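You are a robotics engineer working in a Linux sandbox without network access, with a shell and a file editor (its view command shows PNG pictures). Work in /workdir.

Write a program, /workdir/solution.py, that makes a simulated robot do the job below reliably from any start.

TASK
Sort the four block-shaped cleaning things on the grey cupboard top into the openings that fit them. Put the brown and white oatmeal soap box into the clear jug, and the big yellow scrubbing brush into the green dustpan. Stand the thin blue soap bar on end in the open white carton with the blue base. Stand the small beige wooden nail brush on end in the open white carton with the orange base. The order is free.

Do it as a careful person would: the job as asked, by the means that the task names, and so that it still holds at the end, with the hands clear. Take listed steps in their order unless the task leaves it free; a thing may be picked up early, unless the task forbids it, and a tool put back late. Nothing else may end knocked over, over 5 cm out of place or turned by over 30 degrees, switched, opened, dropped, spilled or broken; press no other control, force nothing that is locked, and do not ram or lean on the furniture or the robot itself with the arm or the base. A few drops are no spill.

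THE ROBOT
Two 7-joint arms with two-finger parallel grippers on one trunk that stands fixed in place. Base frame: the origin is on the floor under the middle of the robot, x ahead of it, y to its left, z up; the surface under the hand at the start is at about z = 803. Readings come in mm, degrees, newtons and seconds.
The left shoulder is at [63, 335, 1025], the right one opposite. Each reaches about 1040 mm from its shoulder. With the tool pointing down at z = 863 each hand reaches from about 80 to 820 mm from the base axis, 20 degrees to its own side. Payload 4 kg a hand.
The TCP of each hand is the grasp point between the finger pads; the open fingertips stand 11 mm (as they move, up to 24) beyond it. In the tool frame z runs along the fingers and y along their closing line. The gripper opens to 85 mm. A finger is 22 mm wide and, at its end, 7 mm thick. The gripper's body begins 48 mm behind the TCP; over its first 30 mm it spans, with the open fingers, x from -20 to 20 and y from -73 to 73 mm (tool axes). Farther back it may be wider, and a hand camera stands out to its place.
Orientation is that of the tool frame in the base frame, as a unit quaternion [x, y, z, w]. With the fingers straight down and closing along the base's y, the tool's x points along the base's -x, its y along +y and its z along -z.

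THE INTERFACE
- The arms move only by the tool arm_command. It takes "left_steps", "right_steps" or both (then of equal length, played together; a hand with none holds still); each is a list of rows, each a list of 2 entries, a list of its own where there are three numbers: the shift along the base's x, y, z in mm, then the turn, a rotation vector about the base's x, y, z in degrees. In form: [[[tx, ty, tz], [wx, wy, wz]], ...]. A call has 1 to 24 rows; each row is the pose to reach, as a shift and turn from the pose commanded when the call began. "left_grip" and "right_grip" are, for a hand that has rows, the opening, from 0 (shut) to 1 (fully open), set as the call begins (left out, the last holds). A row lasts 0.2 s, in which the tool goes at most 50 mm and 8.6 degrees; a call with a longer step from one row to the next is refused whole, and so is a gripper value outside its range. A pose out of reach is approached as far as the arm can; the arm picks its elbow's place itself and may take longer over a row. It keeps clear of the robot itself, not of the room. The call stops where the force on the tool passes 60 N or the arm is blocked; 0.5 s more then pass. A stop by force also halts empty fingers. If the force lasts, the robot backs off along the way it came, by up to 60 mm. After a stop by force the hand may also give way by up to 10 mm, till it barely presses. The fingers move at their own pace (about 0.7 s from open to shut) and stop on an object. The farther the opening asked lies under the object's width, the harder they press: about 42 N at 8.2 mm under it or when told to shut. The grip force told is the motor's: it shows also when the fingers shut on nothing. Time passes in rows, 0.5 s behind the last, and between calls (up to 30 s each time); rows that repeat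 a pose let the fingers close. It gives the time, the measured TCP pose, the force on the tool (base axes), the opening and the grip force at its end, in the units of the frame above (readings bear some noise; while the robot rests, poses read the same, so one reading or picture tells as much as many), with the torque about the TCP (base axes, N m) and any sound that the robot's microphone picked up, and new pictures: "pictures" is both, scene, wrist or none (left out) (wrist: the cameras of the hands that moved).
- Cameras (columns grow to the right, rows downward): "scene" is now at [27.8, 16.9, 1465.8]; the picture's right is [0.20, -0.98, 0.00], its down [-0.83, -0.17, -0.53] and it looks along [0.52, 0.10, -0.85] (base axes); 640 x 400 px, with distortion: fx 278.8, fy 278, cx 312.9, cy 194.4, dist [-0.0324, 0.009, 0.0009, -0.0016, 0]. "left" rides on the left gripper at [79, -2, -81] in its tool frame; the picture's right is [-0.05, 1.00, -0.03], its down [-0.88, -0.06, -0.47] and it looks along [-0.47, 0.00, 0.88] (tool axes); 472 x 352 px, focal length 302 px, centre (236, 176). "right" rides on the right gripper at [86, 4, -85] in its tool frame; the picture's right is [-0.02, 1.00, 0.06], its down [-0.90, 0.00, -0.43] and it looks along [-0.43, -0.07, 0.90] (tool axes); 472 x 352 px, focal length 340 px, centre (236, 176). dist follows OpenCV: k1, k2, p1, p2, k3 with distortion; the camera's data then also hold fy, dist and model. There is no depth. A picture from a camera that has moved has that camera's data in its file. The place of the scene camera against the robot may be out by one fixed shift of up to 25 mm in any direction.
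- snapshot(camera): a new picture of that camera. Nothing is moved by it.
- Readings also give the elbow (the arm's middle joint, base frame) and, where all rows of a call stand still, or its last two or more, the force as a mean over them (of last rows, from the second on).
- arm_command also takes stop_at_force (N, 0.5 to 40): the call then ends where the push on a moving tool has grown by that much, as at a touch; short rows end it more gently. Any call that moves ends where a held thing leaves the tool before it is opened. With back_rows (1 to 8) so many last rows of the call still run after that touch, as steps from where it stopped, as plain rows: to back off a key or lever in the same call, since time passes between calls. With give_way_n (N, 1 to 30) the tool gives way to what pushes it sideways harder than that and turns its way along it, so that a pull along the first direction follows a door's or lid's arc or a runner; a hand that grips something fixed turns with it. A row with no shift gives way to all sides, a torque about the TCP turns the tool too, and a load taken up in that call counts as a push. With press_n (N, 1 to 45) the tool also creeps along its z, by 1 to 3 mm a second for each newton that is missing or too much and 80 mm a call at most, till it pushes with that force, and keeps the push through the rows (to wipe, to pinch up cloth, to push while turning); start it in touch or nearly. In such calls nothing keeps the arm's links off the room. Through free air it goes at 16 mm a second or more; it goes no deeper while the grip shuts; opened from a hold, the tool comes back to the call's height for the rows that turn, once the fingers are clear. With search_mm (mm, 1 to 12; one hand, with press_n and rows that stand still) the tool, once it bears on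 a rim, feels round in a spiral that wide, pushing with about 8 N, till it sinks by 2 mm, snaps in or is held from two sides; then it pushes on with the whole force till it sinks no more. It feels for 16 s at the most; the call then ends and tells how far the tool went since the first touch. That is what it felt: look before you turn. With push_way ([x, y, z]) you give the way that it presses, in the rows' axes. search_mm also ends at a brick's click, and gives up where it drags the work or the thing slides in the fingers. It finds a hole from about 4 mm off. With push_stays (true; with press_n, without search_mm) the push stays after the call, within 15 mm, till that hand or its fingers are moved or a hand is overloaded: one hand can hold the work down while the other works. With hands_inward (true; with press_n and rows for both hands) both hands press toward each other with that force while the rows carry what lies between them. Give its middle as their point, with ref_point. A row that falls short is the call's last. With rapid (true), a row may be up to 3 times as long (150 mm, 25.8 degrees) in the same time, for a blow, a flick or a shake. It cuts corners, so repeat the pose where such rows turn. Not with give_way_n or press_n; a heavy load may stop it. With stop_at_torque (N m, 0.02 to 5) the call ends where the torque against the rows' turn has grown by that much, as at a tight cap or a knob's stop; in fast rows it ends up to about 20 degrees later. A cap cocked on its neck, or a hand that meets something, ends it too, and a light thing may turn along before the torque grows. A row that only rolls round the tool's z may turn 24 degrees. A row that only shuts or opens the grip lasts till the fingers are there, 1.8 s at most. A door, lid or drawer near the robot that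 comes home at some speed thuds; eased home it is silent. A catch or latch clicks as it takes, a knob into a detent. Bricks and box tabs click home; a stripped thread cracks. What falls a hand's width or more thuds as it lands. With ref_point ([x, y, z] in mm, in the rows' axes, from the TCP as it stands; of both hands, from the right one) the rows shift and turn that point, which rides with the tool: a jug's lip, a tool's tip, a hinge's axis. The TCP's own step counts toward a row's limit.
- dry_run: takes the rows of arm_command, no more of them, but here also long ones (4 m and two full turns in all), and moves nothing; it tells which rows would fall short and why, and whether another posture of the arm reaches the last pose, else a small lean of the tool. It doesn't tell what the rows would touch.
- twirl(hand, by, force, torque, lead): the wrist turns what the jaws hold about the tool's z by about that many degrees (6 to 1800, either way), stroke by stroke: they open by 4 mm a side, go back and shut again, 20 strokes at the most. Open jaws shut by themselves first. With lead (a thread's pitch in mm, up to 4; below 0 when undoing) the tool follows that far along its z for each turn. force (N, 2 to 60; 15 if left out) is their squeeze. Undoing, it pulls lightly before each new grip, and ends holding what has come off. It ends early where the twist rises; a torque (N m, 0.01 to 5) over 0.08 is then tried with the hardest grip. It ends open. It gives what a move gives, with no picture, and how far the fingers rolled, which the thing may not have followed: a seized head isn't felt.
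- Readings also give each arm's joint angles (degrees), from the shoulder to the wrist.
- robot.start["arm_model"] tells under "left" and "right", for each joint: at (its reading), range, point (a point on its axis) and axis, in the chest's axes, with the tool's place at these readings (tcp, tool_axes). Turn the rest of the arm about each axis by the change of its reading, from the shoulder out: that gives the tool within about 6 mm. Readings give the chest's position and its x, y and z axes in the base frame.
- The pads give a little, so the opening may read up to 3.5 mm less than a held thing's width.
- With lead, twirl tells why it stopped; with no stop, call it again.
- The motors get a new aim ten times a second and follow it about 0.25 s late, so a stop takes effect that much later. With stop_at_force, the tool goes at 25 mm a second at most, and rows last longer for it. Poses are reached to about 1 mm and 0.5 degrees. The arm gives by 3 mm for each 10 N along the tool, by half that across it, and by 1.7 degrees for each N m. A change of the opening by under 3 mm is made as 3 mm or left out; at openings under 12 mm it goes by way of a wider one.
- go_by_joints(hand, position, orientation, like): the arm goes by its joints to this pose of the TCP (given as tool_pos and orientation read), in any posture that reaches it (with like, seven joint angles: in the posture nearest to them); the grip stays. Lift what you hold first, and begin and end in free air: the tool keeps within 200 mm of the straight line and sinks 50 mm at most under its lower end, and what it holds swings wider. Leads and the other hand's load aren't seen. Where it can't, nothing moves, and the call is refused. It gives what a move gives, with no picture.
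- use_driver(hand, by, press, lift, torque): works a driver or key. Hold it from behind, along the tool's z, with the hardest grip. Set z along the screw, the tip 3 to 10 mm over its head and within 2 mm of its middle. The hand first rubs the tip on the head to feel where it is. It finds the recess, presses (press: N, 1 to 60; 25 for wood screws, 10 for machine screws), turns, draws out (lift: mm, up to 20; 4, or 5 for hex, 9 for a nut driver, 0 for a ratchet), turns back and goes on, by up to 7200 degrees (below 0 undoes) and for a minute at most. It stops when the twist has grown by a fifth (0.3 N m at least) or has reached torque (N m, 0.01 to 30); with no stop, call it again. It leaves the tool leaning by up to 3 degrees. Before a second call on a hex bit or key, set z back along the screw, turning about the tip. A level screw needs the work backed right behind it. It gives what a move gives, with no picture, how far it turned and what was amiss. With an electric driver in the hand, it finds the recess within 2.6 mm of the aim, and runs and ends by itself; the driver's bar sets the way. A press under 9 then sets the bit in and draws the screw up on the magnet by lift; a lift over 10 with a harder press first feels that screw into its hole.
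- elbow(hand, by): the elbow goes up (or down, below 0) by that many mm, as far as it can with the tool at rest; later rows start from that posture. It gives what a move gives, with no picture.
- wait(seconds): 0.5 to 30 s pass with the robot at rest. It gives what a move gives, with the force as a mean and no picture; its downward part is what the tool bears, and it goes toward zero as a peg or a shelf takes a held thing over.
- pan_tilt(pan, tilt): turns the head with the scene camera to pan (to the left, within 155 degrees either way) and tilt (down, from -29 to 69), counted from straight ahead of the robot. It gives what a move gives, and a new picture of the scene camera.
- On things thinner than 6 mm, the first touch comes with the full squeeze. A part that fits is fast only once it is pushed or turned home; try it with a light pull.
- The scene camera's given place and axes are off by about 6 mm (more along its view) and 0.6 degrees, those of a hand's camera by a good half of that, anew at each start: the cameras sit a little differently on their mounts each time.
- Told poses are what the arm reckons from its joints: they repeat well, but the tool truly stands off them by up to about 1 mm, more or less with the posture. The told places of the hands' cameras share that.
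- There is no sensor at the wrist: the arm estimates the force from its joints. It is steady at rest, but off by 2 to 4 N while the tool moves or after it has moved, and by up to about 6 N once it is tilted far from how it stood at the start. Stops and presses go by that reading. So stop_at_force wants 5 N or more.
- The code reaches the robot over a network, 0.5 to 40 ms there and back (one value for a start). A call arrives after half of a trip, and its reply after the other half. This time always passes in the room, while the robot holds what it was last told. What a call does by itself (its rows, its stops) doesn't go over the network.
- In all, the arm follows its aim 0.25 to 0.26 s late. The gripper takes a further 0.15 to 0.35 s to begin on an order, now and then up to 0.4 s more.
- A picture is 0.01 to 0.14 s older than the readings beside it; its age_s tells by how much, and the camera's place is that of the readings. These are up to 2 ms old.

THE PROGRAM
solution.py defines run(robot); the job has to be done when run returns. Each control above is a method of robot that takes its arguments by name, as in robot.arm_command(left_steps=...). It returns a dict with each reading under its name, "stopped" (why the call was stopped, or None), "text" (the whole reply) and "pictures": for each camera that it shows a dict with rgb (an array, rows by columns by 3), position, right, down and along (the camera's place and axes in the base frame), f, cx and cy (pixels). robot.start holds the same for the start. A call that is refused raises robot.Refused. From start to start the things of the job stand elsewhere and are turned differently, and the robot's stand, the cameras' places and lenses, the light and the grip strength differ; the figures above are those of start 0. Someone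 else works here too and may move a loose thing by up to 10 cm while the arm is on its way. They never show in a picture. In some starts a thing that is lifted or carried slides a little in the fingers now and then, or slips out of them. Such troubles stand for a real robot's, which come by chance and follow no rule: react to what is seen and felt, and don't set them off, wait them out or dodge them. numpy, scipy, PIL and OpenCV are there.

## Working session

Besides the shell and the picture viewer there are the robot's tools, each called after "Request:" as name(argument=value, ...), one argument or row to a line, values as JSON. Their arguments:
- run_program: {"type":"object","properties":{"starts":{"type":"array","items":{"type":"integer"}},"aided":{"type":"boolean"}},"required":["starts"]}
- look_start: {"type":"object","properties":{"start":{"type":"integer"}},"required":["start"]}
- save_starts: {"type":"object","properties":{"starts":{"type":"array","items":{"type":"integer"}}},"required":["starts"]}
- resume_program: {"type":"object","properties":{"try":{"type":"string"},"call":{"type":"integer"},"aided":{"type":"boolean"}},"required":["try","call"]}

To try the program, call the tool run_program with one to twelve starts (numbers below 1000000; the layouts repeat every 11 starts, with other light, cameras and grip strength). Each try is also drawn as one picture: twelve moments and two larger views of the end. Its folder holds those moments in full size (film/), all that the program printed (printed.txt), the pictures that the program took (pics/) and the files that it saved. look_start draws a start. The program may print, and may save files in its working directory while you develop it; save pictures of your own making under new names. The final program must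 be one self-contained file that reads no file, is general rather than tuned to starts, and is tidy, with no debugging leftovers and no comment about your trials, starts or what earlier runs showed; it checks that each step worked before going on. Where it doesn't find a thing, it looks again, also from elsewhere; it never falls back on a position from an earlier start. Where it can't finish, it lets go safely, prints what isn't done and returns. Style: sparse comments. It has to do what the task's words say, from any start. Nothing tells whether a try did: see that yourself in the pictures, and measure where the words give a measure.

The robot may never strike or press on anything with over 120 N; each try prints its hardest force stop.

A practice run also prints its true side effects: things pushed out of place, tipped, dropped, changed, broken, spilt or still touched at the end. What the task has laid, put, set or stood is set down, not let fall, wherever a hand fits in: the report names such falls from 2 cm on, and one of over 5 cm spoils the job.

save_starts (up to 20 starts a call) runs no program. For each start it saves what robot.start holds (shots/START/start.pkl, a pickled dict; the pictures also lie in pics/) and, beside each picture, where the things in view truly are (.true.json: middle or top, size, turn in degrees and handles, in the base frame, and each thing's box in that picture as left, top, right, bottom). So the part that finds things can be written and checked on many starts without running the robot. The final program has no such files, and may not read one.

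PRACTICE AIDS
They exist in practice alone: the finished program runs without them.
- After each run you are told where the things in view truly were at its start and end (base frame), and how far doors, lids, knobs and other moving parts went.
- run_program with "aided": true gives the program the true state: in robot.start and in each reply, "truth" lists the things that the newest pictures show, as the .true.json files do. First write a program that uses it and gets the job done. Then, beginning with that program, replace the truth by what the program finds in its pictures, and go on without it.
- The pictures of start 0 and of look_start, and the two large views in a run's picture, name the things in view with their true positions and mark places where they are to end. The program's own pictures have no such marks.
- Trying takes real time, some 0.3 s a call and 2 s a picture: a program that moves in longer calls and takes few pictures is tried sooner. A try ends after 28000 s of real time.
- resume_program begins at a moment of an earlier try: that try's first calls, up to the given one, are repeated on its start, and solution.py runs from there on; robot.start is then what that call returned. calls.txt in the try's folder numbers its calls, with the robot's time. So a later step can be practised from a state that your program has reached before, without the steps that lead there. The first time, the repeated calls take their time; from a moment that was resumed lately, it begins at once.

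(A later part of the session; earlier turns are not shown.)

View /workdir/v/scene_a.png

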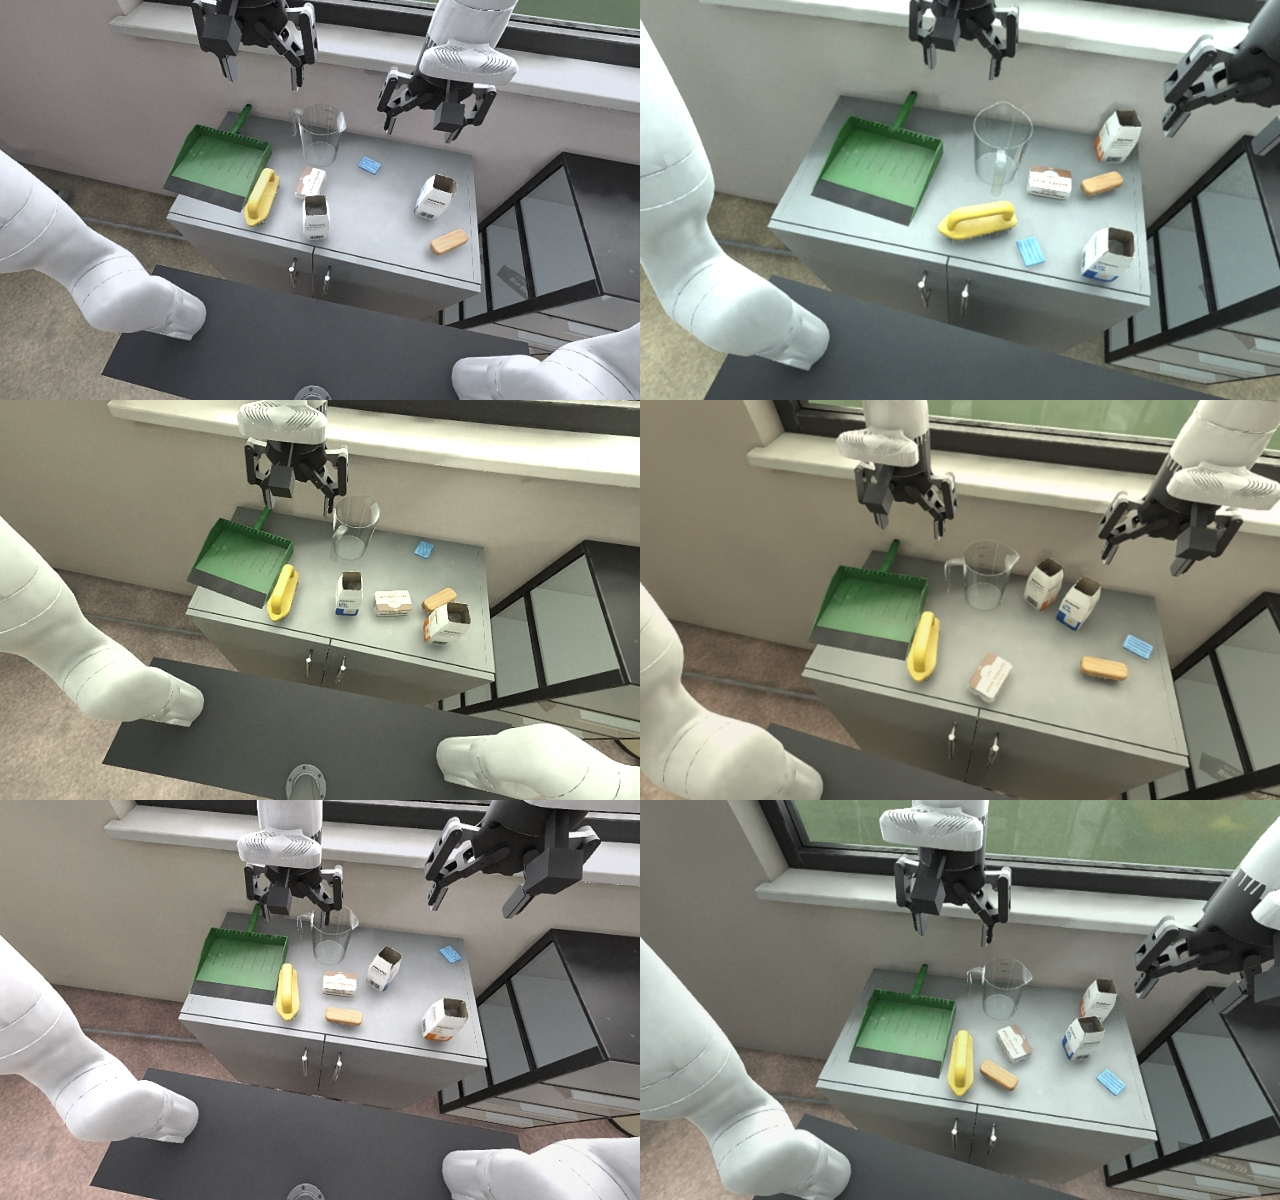

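View /workdir/v/wr_a.png

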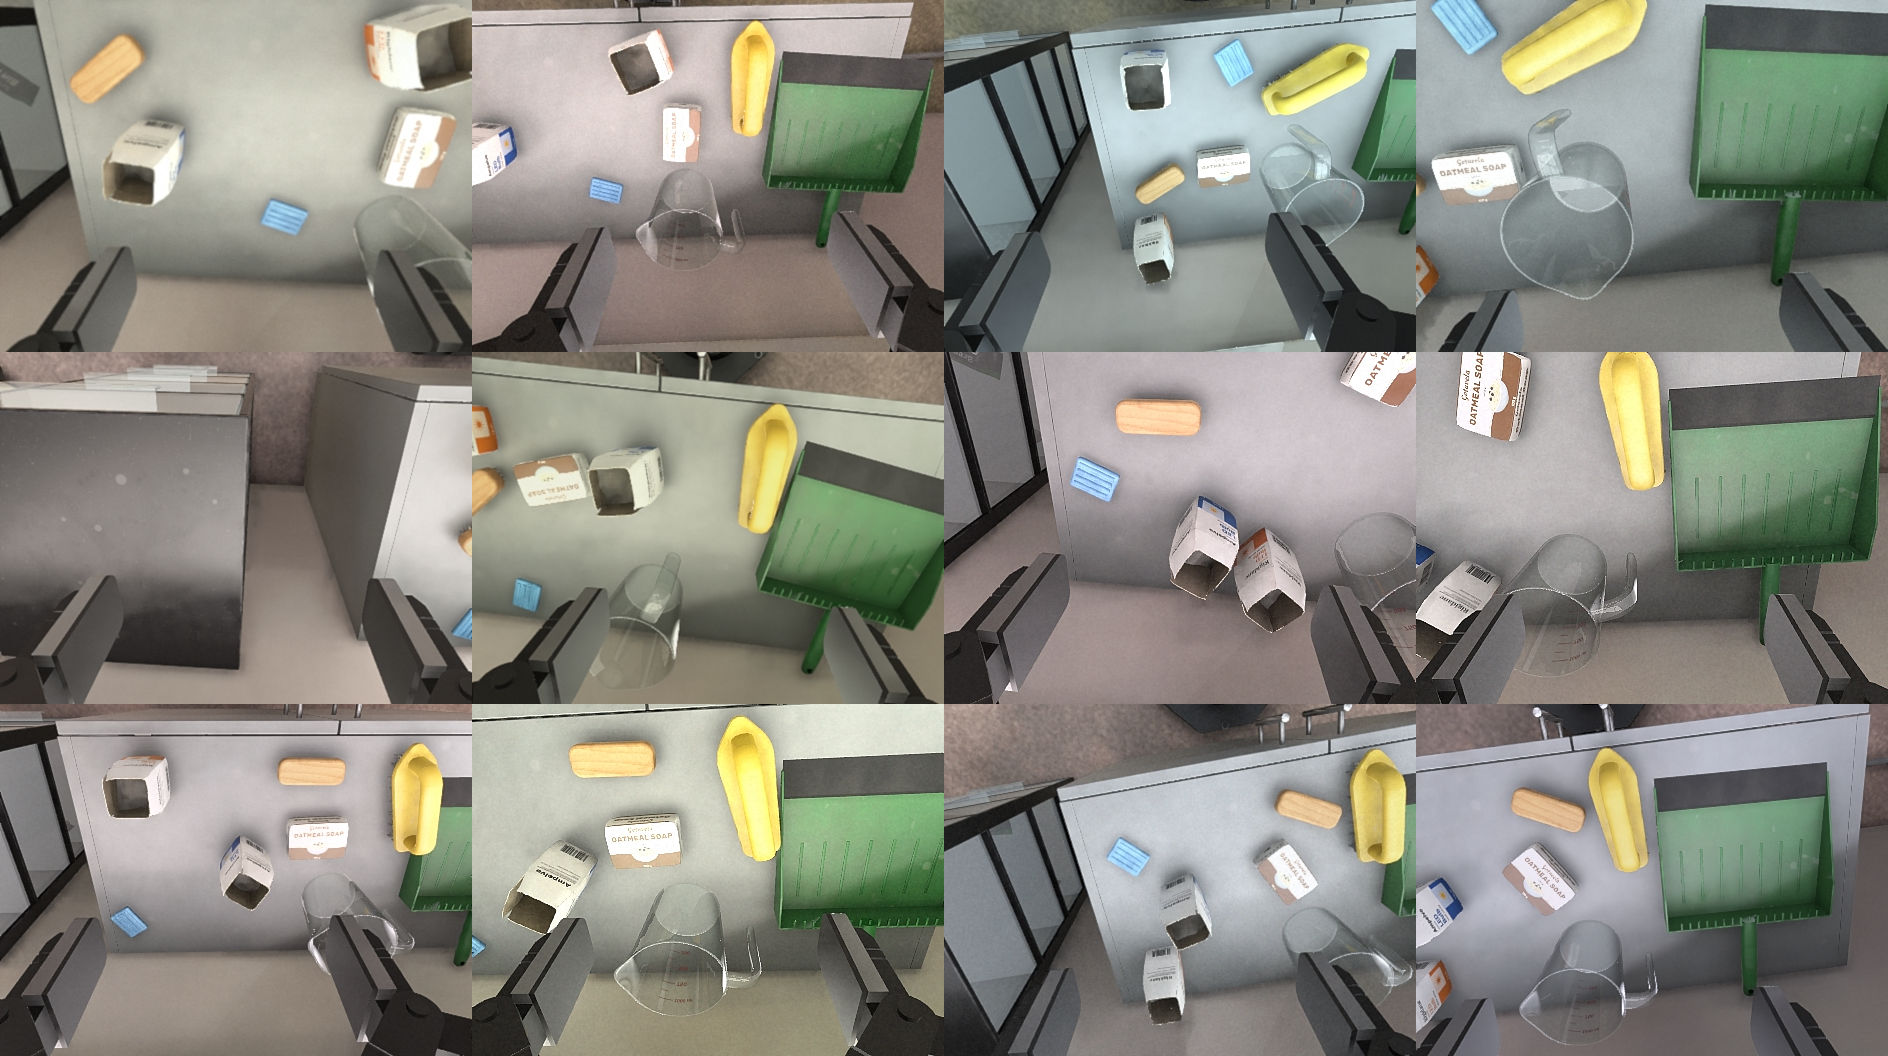

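View /workdir/v/scene_b.png

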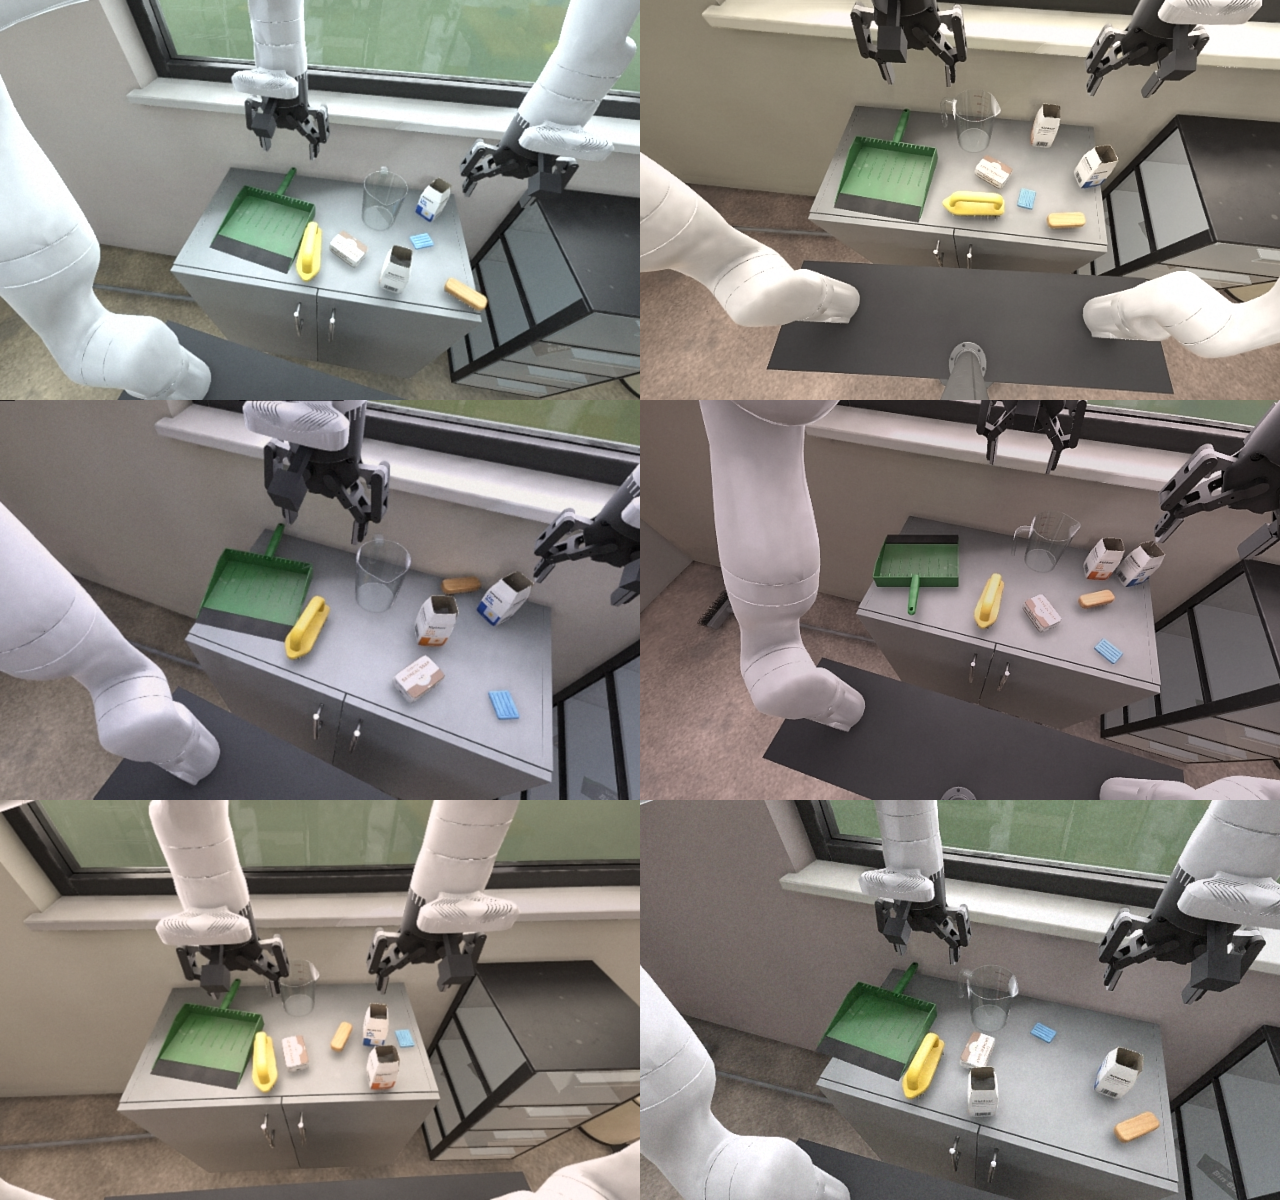

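View /workdir/v/wr_b.png

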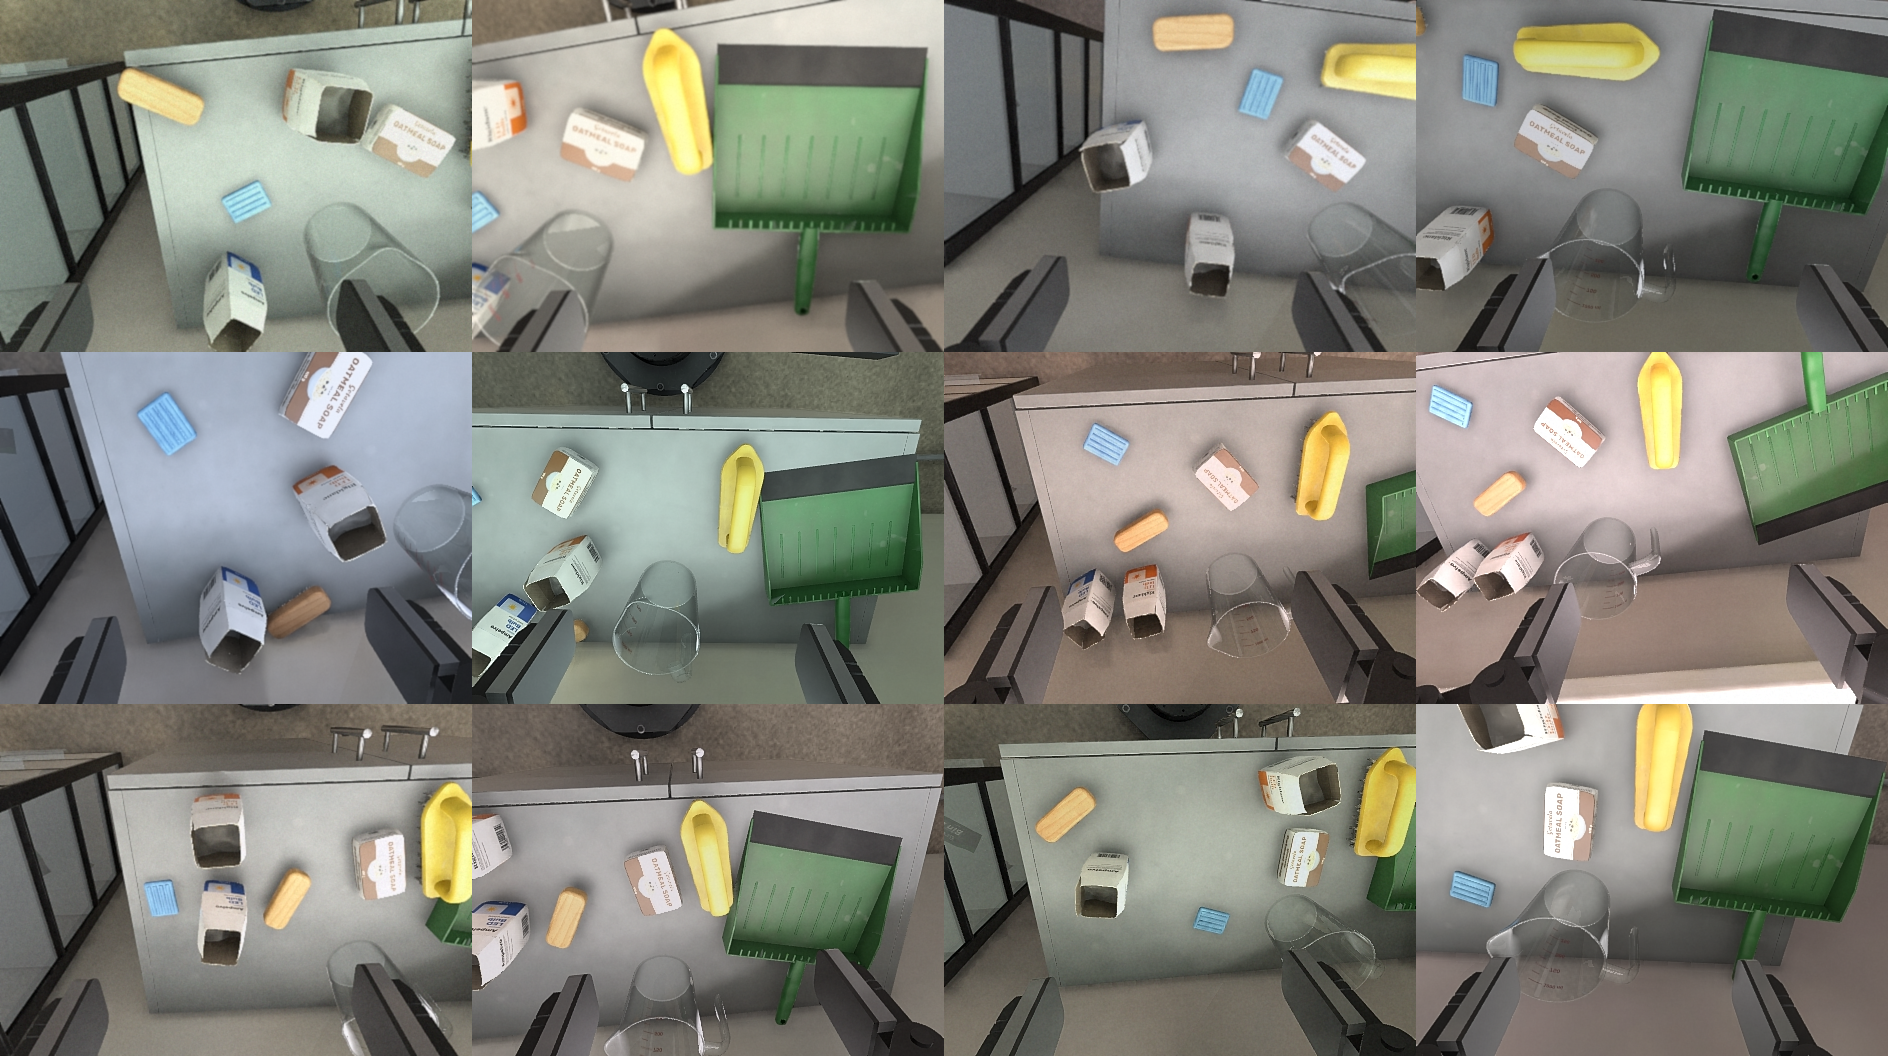

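Request:
look_start(
  start=9,
)

```text
t: 0.0
left_tool_pos: [457.4, 46.8, 1207.3]
left_orientation: [0.0, 1.0, 0.0, 0.0]
left_contact_force: [0.0, 0.0, 0.0]
left_moment: [0.0, 0.0, 0.0]
left_grip_width: 85.1
left_finger_force: 0.1
left_joint angles: [33.5, 28.2, -4.5, 39.3, 2.3, 112.6, 143.4]
left_elbow: [228.1, 225.1, 1396.0]
right_tool_pos: [324.4, -190.7, 1225.6]
right_orientation: [0.0, 1.0, 0.0, 0.0]
right_contact_force: [0.0, 0.0, 0.0]
right_moment: [0.0, 0.0, 0.0]
right_grip_width: 85.1
right_finger_force: 0.0
right_joint angles: [33.1, -0.5, 5.5, 73.9, 0.1, 106.6, 152.4]
right_elbow: [59.9, -336.0, 1446.0]
chest position: [0.2, 0.0, 1024.8]
chest axes: [[1.0, 0.0, 0.0], [0.0, 1.0, 0.0], [0.0, 0.0, 1.0]]
head pan, tilt: [16.7, 58.6]
pictures: runs/002_start9/pics/000_scene.png, runs/002_start9/pics/000_right.png, runs/002_start9/pics/000_left.png
```

```bash
mkdir -p /workdir/dev; cd /workdir; cat > dev/base.py <<'E'
import pickle, time, os, sys
import numpy as np, cv2
from scipy.spatial.transform import Rotation as Rot
def rv(v): return Rot.from_rotvec(np.asarray(v,float),degrees=True).as_matrix()
def torv(R): return Rot.from_matrix(R).as_rotvec(degrees=True)
DOWN=np.diag([-1.,1,-1])
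def down(yaw): return rv([0,0,yaw])@DOWN
class Kin:
    def __init__(s,start,hand):
        m=start['arm_model'][hand]; C=np.array(start['chest axes']).T; c=np.array(start['chest position'])
        s.at=np.array(m['at']); s.rng=np.array(m['range']); s.pt=np.array(m['point'])@C.T+c; s.ax=np.array(m['axis'])@C.T
        s.ax/=np.linalg.norm(s.ax,axis=1)[:,None]
        s.tcp=C@np.array(m['tcp'])+c; s.R=Rot.from_matrix(C@np.array(m['tool_axes']).T).as_matrix()
    def fk(s,q):
        Rs=Rot.from_rotvec(s.ax*np.radians(q-s.at)[:,None]).as_matrix()
        R=np.eye(3);t=np.zeros(3);P=np.zeros((7,3));A=np.zeros((7,3))
        for i in range(7):
            P[i]=R@s.pt[i]+t;A[i]=R@s.ax[i]
            R=R@Rs[i]; t=P[i]-R@s.pt[i]
        return R@s.tcp+t,R@s.R,P,A
    def ik(s,p,R,q,it=60):
        q=np.array(q,float)
        for k in range(it):
            pp,RR,P,A=s.fk(q)
            e=np.r_[(p-pp)/300,np.radians(torv(R@RR.T))]
            J=np.vstack([np.cross(A,pp-P).T/300,A.T])
            Ji=J.T@np.linalg.inv(J@J.T+1e-3*np.eye(6))
            n=np.zeros(7);n[2]=-np.radians(q[2])*.3
            dq=np.degrees(Ji@e+(n-Ji@J@n))
            dq*=min(1,20/max(1e-9,abs(dq).max()))
            q=np.clip(q+dq,s.rng[:,0],s.rng[:,1])
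            if abs(dq).max()<.02:break
        return q,np.linalg.norm(e[:3])*300,np.degrees(np.linalg.norm(e[3:]))
class Bot:
    def __init__(s,robot):
        s.r=robot; s.s=robot.start; s.shots=[]; s.cam={}
        s.truth={}
        s.upd(robot.start)
        for h in ('left','right'):
            c=robot.start['pictures'].get(h) or s.snap(h); p,R=s.pose(h)
            s.cam[h]=(R.T@(c['position']-p),R.T@np.array([c['right'],c['down'],c['along']]).T)
    def upd(s,r):
        if 'left_tool_pos' in r: s.s=r
        tr=r.get('truth')
        if tr is not None: s.lasttruth=tr
        return r
    def pose(s,h): return np.array(s.s[h+'_tool_pos'],float),Rot.from_quat(s.s[h+'_orientation']).as_matrix()
    def move(s,h,p=None,R=None,grip=None,step=40,ang=8,hold=0,**kw):
        p0,R0=s.pose(h)
        p=p0 if p is None else np.array(p,float); R=R0 if R is None else R
        while True:
            p0,R0=s.pose(h)
            d=p-p0;w=torv(R@R0.T)
            n=max(1,int(np.ceil(max(np.linalg.norm(d)/step,np.linalg.norm(w)/ang))))
            rows=[[(d*min(i,n)/n).tolist(),(w*min(i,n)/n).tolist()] for i in range(1,min(n+hold,24)+1)]
            a={h+'_steps':rows}
            if grip is not None:a[h+'_grip']=grip/85
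            r=s.upd(s.r.arm_command(**a,**kw))
            if r['stopped']: print('STOP',h,r['stopped']);break
            if n<=24:break
        p0,R0=s.pose(h)
        e=np.linalg.norm(p-p0),np.linalg.norm(torv(R@R0.T))
        if e[0]>2 or e[1]>1: print('short',h,np.round(p),np.round(e,1),r[h+'_joint angles'])
        return r
    def snap(s,c,tag=''):
        r=s.upd(s.r.snapshot(camera=c))
        pic=dict(r['pictures'][c]);pic['cam']=c;pic['tag']=tag;pic['state']={k:v for k,v in s.s.items() if k not in('pictures','text','truth','arm_model')};pic['truth']=r.get('truth')
        s.shots.append(pic);return pic
    def look(s,h,target,dist,yaw,tilt,tag=''):
        R=down(yaw)@rv([0,tilt,0]);cp,cR=s.cam[h]
        aim=R@cR@np.array([0,-.15,1.]);aim/=np.linalg.norm(aim)
        p=np.array(target)-aim*dist-R@cp
        s.move(h,p,R);return s.snap(h,tag)
    def save(s): pickle.dump(s.shots,open('shots.pkl','wb'))
E
cat > dev/e1.py <<'E'
def run(robot):
    print(os.getcwd(),os.listdir('.'),sys.version,os.cpu_count())
    print(robot.start.get('truth'))
    b=Bot(robot)
    t=time.time()
    r=b.move('left',[300,520,1150],down(0));print(r['text'],r.keys())
    b.move('right',[300,-450,1200],down(0))
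    r=b.upd(robot.pan_tilt(pan=5,tilt=52));print(r['text'])
    b.snap('scene','clear')
    print(robot.snapshot(camera='left')['text'])
    c=[437,-209,921]
    b.move('right',[400,-209,1100],down(0))
    b.look('right',c,230,-10,20,'carton top')
    b.look('right',c,230,-10,0,'carton')
    b.look('right',[437,-209,870],260,-10,-35,'carton side')
    b.look('right',[437,-209,870],260,35,-35,'carton side')
    b.move('right',[437,-209,1050],down(80))
    b.look('right',c,230,80,20,'carton top')
    print(b.s['right_joint angles'])
    b.move('right',[437,-209,1050],down(170))
    b.look('right',c,230,170,20,'carton top')
    print(b.s['right_joint angles'])
    b.move('right',[400,-209,1050],down(35))
    b.look('right',[339,-255,820],200,35,-35,'nail side')
    b.move('right',[339,-255,1000],down(35))
    b.look('right',[339,-255,820],270,35,20,'nail top')
    b.move('right',[300,-450,1200],down(0))
    b.move('left',[400,220,1100],down(0))
    b.look('left',[361,220,845],260,0,20,'brush top')
    print(b.s['left_joint angles'])
    b.move('left',[361,220,1050],down(-90))
    print(b.s['left_joint angles'])
    b.look('left',[361,220,845],260,-95,-35,'brush side')
    b.move('left',[400,220,1100],down(0))
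    b.look('left',[564,105,900],280,0,20,'jug top')
    b.look('left',[564,105,900],280,0,-20,'jug')
    b.move('left',[400,220,1100],down(0))
    b.look('left',[500,374,820],400,0,20,'pan')
    print(time.time()-t,b.s['t'])
    b.save()
E
cat dev/base.py dev/e1.py > solution.py; cat > t3.py <<'E'
import sys;sys.path.insert(0,'dev')
from base import *
st=pickle.load(open('shots/0/start.pkl','rb'))
for h in ('left','right'):
    k=Kin(st,h);q=k.at
    print(k.fk(q)[:2])
    for yaw in (0,20,-20):
        print(h,yaw,k.ik(np.array([437,-100,1000.]),down(yaw),q))
for s in range(20):
    st=pickle.load(open(f'shots/{s}/start.pkl','rb'))
    o=[]
    for h in ('left','right'):
        c=st['pictures'][h];p=np.array(st[h+'_tool_pos']);R=Rot.from_quat(st[h+'_orientation']).as_matrix()
        o+=[np.round(R.T@(c['position']-p)),np.round(R.T@c['along'],2),c['f'],'dist' in c]
    print(s,*o,st['pictures']['scene']['f'],st['pictures']['scene']['position'])
E
python t3.py
```

```text
(array([ 343.7696 ,  152.06876, 1215.6    ]), array([[-9.99999020e-01,  5.59802880e-07, -1.40007815e-03],
       [-5.60062880e-07,  9.99999680e-01,  7.99858944e-04],
       [ 1.40007815e-03,  7.99858944e-04, -9.99998700e-01]]))
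left 0 (array([ 4.85847492e+01,  3.83185651e+01, -9.19486507e-02,  5.99778489e+01,
        5.62303914e-02,  8.17099394e+01,  1.31352411e+02]), np.float64(2.137365916393205e-05), np.float64(1.7033498720575163e-05))
left 20 (array([ 4.85859109e+01,  3.83180771e+01, -9.03113322e-02,  5.99787031e+01,
        5.52053995e-02,  8.17095691e+01,  1.11352682e+02]), np.float64(2.0756519402115897e-05), np.float64(1.6729637987149647e-05))
left -20 (array([ 4.85888779e+01,  3.83189052e+01, -8.27208587e-02,  5.99769811e+01,
        5.04478726e-02,  8.17104632e+01,  1.51356359e+02]), np.float64(1.801245609665456e-05), np.float64(1.5322927442628175e-05))
(array([ 366.61692,  -84.52668, 1139.8    ]), array([[-9.99997155e-01, -1.99966995e-03,  1.30054637e-03],
       [-2.00031980e-03,  9.99997875e-01, -4.98568610e-04],
       [-1.29954663e-03, -5.01168700e-04, -9.99999030e-01]]))
right 0 (array([ 3.12619673e+01,  2.04218097e+01,  8.75656264e-02,  8.99660436e+01,
       -3.52946825e-02,  6.96126477e+01,  1.48812912e+02]), np.float64(2.8435934902026554e-05), np.float64(1.007427117527219e-05))
right 20 (array([ 3.11319565e+01,  2.04296839e+01, -9.24873080e-02,  8.99569787e+01,
        3.17556876e-02,  6.96138213e+01,  1.68750822e+02]), np.float64(0.013042061495814238), np.float64(0.0012933084212816625))
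right -20 (array([ 3.12619243e+01,  2.04200134e+01,  8.38295219e-02,  8.99687891e+01,
       -3.39252716e-02,  6.96117084e+01,  1.28808978e+02]), np.float64(2.7153782153407843e-05), np.float64(9.625138168373644e-06))
0 [ 79.  -1. -81.] [-0.47 -0.    0.88] 301.6 False [ 86.   4. -84.] [-0.43 -0.06  0.9 ] 339.9 False 278.8 [  27.8   16.9 1465.8]
1 [ 78.   1. -83.] [-0.37  0.04  0.93] 335.7 False [ 83.   6. -79.] [-0.5   0.05  0.87] 292.5 False 345.7 [  26.7   22.3 1465.9]
2 [ 81.   1. -82.] [-0.39 -0.04  0.92] 295.7 False [ 76.   5. -80.] [-0.45 -0.06  0.89] 344.1 False 264.3 [  20.5   14.5 1459. ]
3 [ 75.   3. -80.] [-0.4   0.01  0.92] 336.1 False [ 78.   3. -84.] [-0.49 -0.05  0.87] 343.0 False 318.6 [  37.2   24.5 1477.7]
4 [ 76.   7. -84.] [-0.49 -0.05  0.87] 339.3 False [ 77.   5. -80.] [-0.49  0.03  0.87] 324.3 False 266.7 [  27.5   14.4 1465. ]
5 [ 84.   4. -81.] [-0.36  0.05  0.93] 352.2 False [ 85.  -0. -85.] [-0.4   0.01  0.92] 321.7 False 279.9 [  36.9   24.5 1477.4]
6 [ 80.   0. -78.] [-0.36 -0.03  0.93] 356.0 False [ 81.   1. -81.] [-0.37  0.06  0.93] 338.9 False 272.3 [  42.2   25.9 1484.7]
7 [ 83.  -4. -86.] [-0.4  -0.02  0.92] 347.0 False [ 76.  -0. -81.] [-0.35 -0.01  0.94] 293.6 False 256.6 [  19.2    3.9 1457. ]
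8 [ 84.   4. -81.] [-0.38  0.03  0.92] 312.0 False [ 78.  -4. -82.] [-0.41  0.06  0.91] 358.5 False 331.1 [  27.3   39.7 1472.9]
9 [ 76.  -5. -81.] [-0.42 -0.05  0.91] 289.6 False [ 79.  -6. -84.] [-0.48  0.06  0.87] 332.0 False 265.7 [  24.8   24.3 1464.7]
10 [ 82.  -5. -83.] [-0.39  0.07  0.92] 318.4 False [ 83.   2. -80.] [-0.43  0.    0.9 ] 340.8 False 277.0 [  41.4   -5.  1479.1]
11 [ 85.   4. -86.] [-0.43  0.04  0.9 ] 312.8 False [ 80.  -2. -84.] [-0.37  0.07  0.93] 303.9 False 306.9 [  37.6   23.6 1478. ]
12 [ 77.  -3. -83.] [-0.5  -0.03  0.87] 355.6 False [ 81.   2. -85.] [-0.5   0.03  0.87] 310.0 False 275.6 [3.1100e+01 5.0000e-01 1.4673e+03]
13 [ 76.   6. -82.] [-0.46 -0.02  0.89] 303.2 False [ 82.  -3. -84.] [-0.47  0.04  0.88] 348.6 False 273.6 [  25.1    2.4 1461.8]
14 [ 79.  -4. -85.] [-0.43  0.02  0.9 ] 334.6 False [ 82.  -3. -81.] [-0.43 -0.06  0.9 ] 339.9 False 281.2 [  25.     2.6 1461.7]
15 [ 76.  -1. -79.] [-0.36  0.01  0.93] 287.7 False [ 84.  -0. -82.] [-0.38  0.02  0.93] 314.1 False 313.5 [  32.4   16.7 1470.4]
16 [ 79.  -4. -82.] [-0.38  0.04  0.92] 362.3 False [ 86.   1. -85.] [-0.37  0.04  0.93] 342.0 False 277.2 [  20.2   25.7 1461.2]
17 [ 81.   1. -83.] [-0.36 -0.03  0.93] 330.2 False [ 81.   2. -82.] [-0.39 -0.01  0.92] 354.1 False 257.6 [  39.2   19.8 1478.8]
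18 [ 83.   4. -83.] [-0.41 -0.02  0.91] 334.1 False [ 82.  -1. -84.] [-0.48 -0.04  0.87] 317.5 False 320.8 [  31.9    3.1 1468.2]
19 [ 77.  -5. -83.] [-0.4   0.01  0.92] 304.0 False [ 84.  -3. -82.] [-0.5   0.01  0.87] 294.5 False 315.6 [  17.8   34.1 1461.9]
```

```bash
cd /workdir; cat > dev/e1.py <<'E'
def run(robot):
    print(os.getcwd(),os.listdir('.'),sys.version,os.cpu_count())
    print(robot.start.get('truth'))
    b=Bot(robot)
    t=time.time()
    r=b.move('left',[350,420,1150],down(40));print(r['text'],r.keys())
    b.move('right',[350,-420,1200],down(-40))
    r=b.upd(robot.pan_tilt(pan=5,tilt=52));print(r['text'])
    b.snap('scene','clear')
    print(robot.snapshot(camera='left')['text'])
    c=[437,-209,921]
    b.move('right',[400,-209,1100],down(0))
    b.look('right',c,230,-10,20,'carton top')
    b.look('right',c,230,-10,0,'carton')
    b.look('right',[437,-209,900],260,-10,-30,'carton side')
    b.look('right',[437,-209,900],260,-55,-30,'carton side')
    b.move('right',[437,-209,1050],down(-100))
    b.look('right',c,230,-100,20,'carton top')
    print(b.s['right_joint angles'])
    b.move('right',[437,-209,1050],down(-190))
    b.look('right',c,230,-190,20,'carton top')
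    print(b.s['right_joint angles'])
    b.move('right',[400,-209,1050],down(-55))
    b.look('right',[339,-255,820],220,-55,-30,'nail end')
    b.move('right',[339,-255,1000],down(0))
    b.look('right',[339,-255,820],270,0,20,'nail top')
    b.look('right',[339,-255,830],200,0,-35,'nail side')
    b.move('right',[300,-255,1000],down(0))
    b.move('right',[350,-420,1200],down(-40))
    b.move('left',[400,220,1100],down(0))
    b.look('left',[361,220,845],280,0,20,'brush top')
    print(b.s['left_joint angles'])
    b.move('left',[361,220,1050],down(85))
    b.move('left',[361,220,1050],down(175))
    b.move('left',[361,220,1050],down(265))
    print(b.s['left_joint angles'])
    b.look('left',[361,220,865],260,265,-40,'brush side')
    b.move('left',[361,220,1050],down(265))
    b.move('left',[361,220,1050],down(130))
    b.move('left',[400,220,1100],down(0))
    b.look('left',[564,105,900],280,0,20,'jug top')
    b.look('left',[564,105,900],280,0,-20,'jug')
    b.move('left',[400,220,1100],down(0))
    b.look('left',[500,374,820],400,20,20,'pan')
    print(time.time()-t,b.s['t'])
    b.save()
E
cat dev/base.py dev/e1.py > solution.py
```

```text
(no output)
```

Request:
run_program(
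  starts=[0],
  aided=true,
)

```text
start 0: the program ran to its end; ended at 68 s after 48 calls; force stops 0; side effects: none; picture: runs/003_start0/film.png
truly, at the start (base frame, mm): blue soap bar middle [548.0, -45.0, 808.0], turned -111.0 degrees; light bulb box middle [437.0, -209.0, 862.0], turned -10.0 degrees; nail brush middle [339.0, -255.0, 820.0], turned 125.0 degrees; light bulb box middle [319.0, 70.0, 862.0], turned 16.0 degrees; soap box middle [440.0, 108.0, 820.0], turned 172.0 degrees; measuring jug middle [569.0, 118.0, 876.0], turned 69.0 degrees; scrubbing brush middle [361.0, 220.0, 845.0], turned 175.0 degrees; dustpan middle [509.0, 374.0, 835.0], turned 173.0 degrees
truly, at the end (base frame, mm): blue soap bar middle [548.0, -45.0, 808.0], turned -111.0 degrees; light bulb box middle [437.0, -209.0, 862.0], turned -10.0 degrees; nail brush middle [339.0, -255.0, 820.0], turned 125.0 degrees; light bulb box middle [319.0, 70.0, 862.0], turned 16.0 degrees; soap box middle [440.0, 108.0, 820.0], turned 172.0 degrees; measuring jug middle [569.0, 118.0, 876.0], turned 69.0 degrees; scrubbing brush middle [361.0, 220.0, 845.0], turned 175.0 degrees; dustpan middle [509.0, 374.0, 835.0], turned 173.0 degrees
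[[627.0, 360.0, 852.0]]}]
t: 1.9
left_tool_pos: [349.4, 420.3, 1149.4]
left_orientation: [-0.344, 0.939, -0.003, -0.004]
left_contact_force: [1.2, -0.7, -0.8]
left_moment: [0.1, 0.22, 0.12]
left_grip_width: 85.1
left_finger_force: 0.1
left_joint angles: [5.5, -2.0, 22.6, 89.4, 0.4, 92.8, 156.8]
left_elbow: [49.1, 336.9, 1445.0]
right_tool_pos: [366.4, -84.8, 1140.0]
right_orientation: [-0.001, 1.0, 0.0, 0.001]
right_contact_force: [-1.0, -1.0, 0.1]
right_moment: [0.18, -0.14, -0.01]
right_grip_width: 85.1
right_finger_force: 0.1
right_joint angles: [38.6, 10.7, 0.0, 77.3, 0.1, 92.0, 141.6]
right_elbow: [124.0, -285.9, 1437.9]
left joints allow a turn about the tool's z of: [20.0, -330.0]
chest position: [0.0, -0.0, 1024.7]
chest axes: [[1.0, 0.0, 0.0], [0.0, 1.0, 0.0], [0.0, 0.0, 1.0]]
head pan, tilt: [11.4, 57.9] dict_keys(['stopped', 'text', 't', 'left_tool_pos', 'left_orientation', 'left_contact_force', 'left_moment', 'left_grip_width', 'left_finger_force', 'left_joint angles', 'left_elbow', 'right_tool_pos', 'right_orientation', 'right_contact_force', 'right_moment', 'right_grip_width', 'right_finger_force', 'right_joint angles', 'right_elbow', "left joints allow a turn about the tool's z of", 'chest position', 'chest axes', 'head pan, tilt', 'truth', 'pictures'])
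t: 5.5
left_tool_pos: [349.9, 420.1, 1150.4]
left_orientation: [-0.342, 0.94, -0.001, 0.001]
left_contact_force: [-1.5, -0.4, -1.9]
left_moment: [0.07, -0.13, 0.11]
left_grip_width: 85.1
left_finger_force: 0.0
left_joint angles: [5.8, -2.3, 22.3, 89.5, 0.8, 92.5, 156.5]
left_elbow: [46.0, 337.1, 1444.9]
right_tool_pos: [349.8, -419.8, 1200.1]
right_orientation: [0.343, 0.939, 0.002, 0.0]
right_contact_force: [-1.9, -0.5, 1.1]
right_moment: [0.13, -0.12, -0.11]
right_grip_width: 85.1
right_finger_force: 0.1
right_joint angles: [8.7, -1.4, 25.6, 79.5, 0.4, 101.8, 156.9]
right_elbow: [53.2, -337.0, 1445.0]
chest position: [0.0, -0.0, 1024.7]
chest axes: [[1.0, 0.0, 0.0], [0.0, 1.0, 0.0], [0.0, 0.0, 1.0]]
head pan, tilt: [5.0, 52.0]
taken
[-5.9, 9.2, 2.1, 101.0, -21.6, 70.7, 95.4]
[28.3, -6.2, -4.8, 116.7, 15.8, 55.2, -50.2]
short right [ 301. -246.  933.] [17.4  7.8] [-3.3, -12.2, -30.8, 145.0, 17.0, 22.3, 137.0]
[18.2, 23.5, 7.6, 84.9, -7.1, 91.5, 169.9]
[33.1, 2.0, 14.2, 104.0, -0.8, 74.0, -104.1]
short left [ 611.  104. 1077.] [55.4  4.9] [17.5, 47.7, -5.3, 29.0, -1.7, 117.4, 157.7]
short left [ 546.  389. 1117.] [19.   2.9] [-8.2, 38.1, -1.6, 42.2, -2.7, 117.4, 168.0]
67.59140229225159 67.8
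```

```bash
cd /workdir; ls -R runs/003_start0 | head -70; head -c 600 runs/003_start0/printed.txt; head -20 runs/003_start0/calls.txt | cut -c1-250; cat > dev/mont.py <<'E'
import sys,pickle,cv2,numpy as np
def mont(ims,cols,out,labels=None):
    h=max(i.shape[0] for i in ims);w=max(i.shape[1] for i in ims)
    rows=(len(ims)+cols-1)//cols
    M=np.zeros((rows*h,cols*w,3),np.uint8)
    for k,i in enumerate(ims):
        y,x=k//cols*h,k%cols*w
        if i.ndim==2:i=np.dstack([i]*3)
        M[y:y+i.shape[0],x:x+i.shape[1]]=i
        if labels:cv2.putText(M,str(labels[k]),(x+3,y+14),0,.5,(255,0,255),1,cv2.LINE_AA)
    cv2.imwrite(out,M[...,::-1])
if __name__=='__main__':
    S=pickle.load(open(sys.argv[1],'rb'))
    idx=eval(sys.argv[2]) if len(sys.argv)>2 else range(len(S))
    mont([S[i]['rgb'] for i in idx],int(sys.argv[3]) if len(sys.argv)>3 else 4,'v/m.png',[f"{i} {S[i]['tag']}" for i in idx])
E
python dev/mont.py $(find runs/003_start0 -name shots.pkl) "range(1,15)"
```

```text
runs/003_start0:
calls.txt
film
film.png
pics
printed.txt
shots.pkl
solution.py

runs/003_start0/film:
00_0s.png
01_6s.png
02_6s.png
03_16s.png
04_22s.png
05_28s.png
06_34s.png
07_40s.png
08_46s.png
09_61s.png
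10_68s.png
11_68s.png

runs/003_start0/pics:
000_left.json
000_left.png
000_right.json
000_right.png
000_scene.json
000_scene.png
003_scene.json
003_scene.png
004_scene.json
004_scene.png
005_left.json
005_left.png
008_right.json
008_right.png
011_right.json
011_right.png
013_right.json
013_right.png
015_right.json
015_right.png
019_right.json
019_right.png
023_right.json
023_right.png
027_right.json
027_right.png
030_right.json
030_right.png
033_right.json
033_right.png
039_left.json
039_left.png
045_left.json
045_left.png
052_left.json
052_left.png
054_left.json
054_left.png
058_left.json
058_left.png
/workdir/runs/003_start0 ['.link', 'solution.py', 'printed.txt', 'pics'] 3.13.15 (main, Aug  5 2026, 12:25:43) [GCC 15.3.0] 2
[{'name': 'blue soap bar', 'centre': [548.0, -45.0, 808.0], 'size': [58.0, 43.0, 9.0], 'yaw': -111.0, 'tilt': 0, 'foot_top_z': [803.0, 812.0]}, {'name': 'light bulb box', 'centre': [437.0, -209.0, 862.0], 'size': [62.0, 62.0, 118.0], 'yaw': -10.0, 'tilt': 0, 'foot_top_z': [803.0, 921.0]}, {'name': 'nail brush', 'centre': [339.0, -255.0, 820.0], 'size': [95.0, 36.0, 34.0], 'yaw': 125.0, 'tilt': 0, 'foot_top_z': [803.0, 837.0]}, {'name': 'light bulb box', 'centre': [319.01 1.9 s arm_command
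2 4.4 s arm_command
3 5.5 s pan_tilt
4 5.5 s snapshot
5 5.6 s snapshot
6 8.1 s arm_command
7 9.9 s arm_command
8 9.9 s snapshot
9 11.1 s arm_command
10 11.1 s snapshot
11 12.6 s arm_command
12 12.6 s snapshot
13 14.3 s arm_command
14 14.4 s snapshot
15 16.3 s arm_command
16 18.2 s arm_command
17 18.2 s snapshot
18 21.3 s arm_command
19 22.4 s arm_command
20 22.4 s snapshot
```

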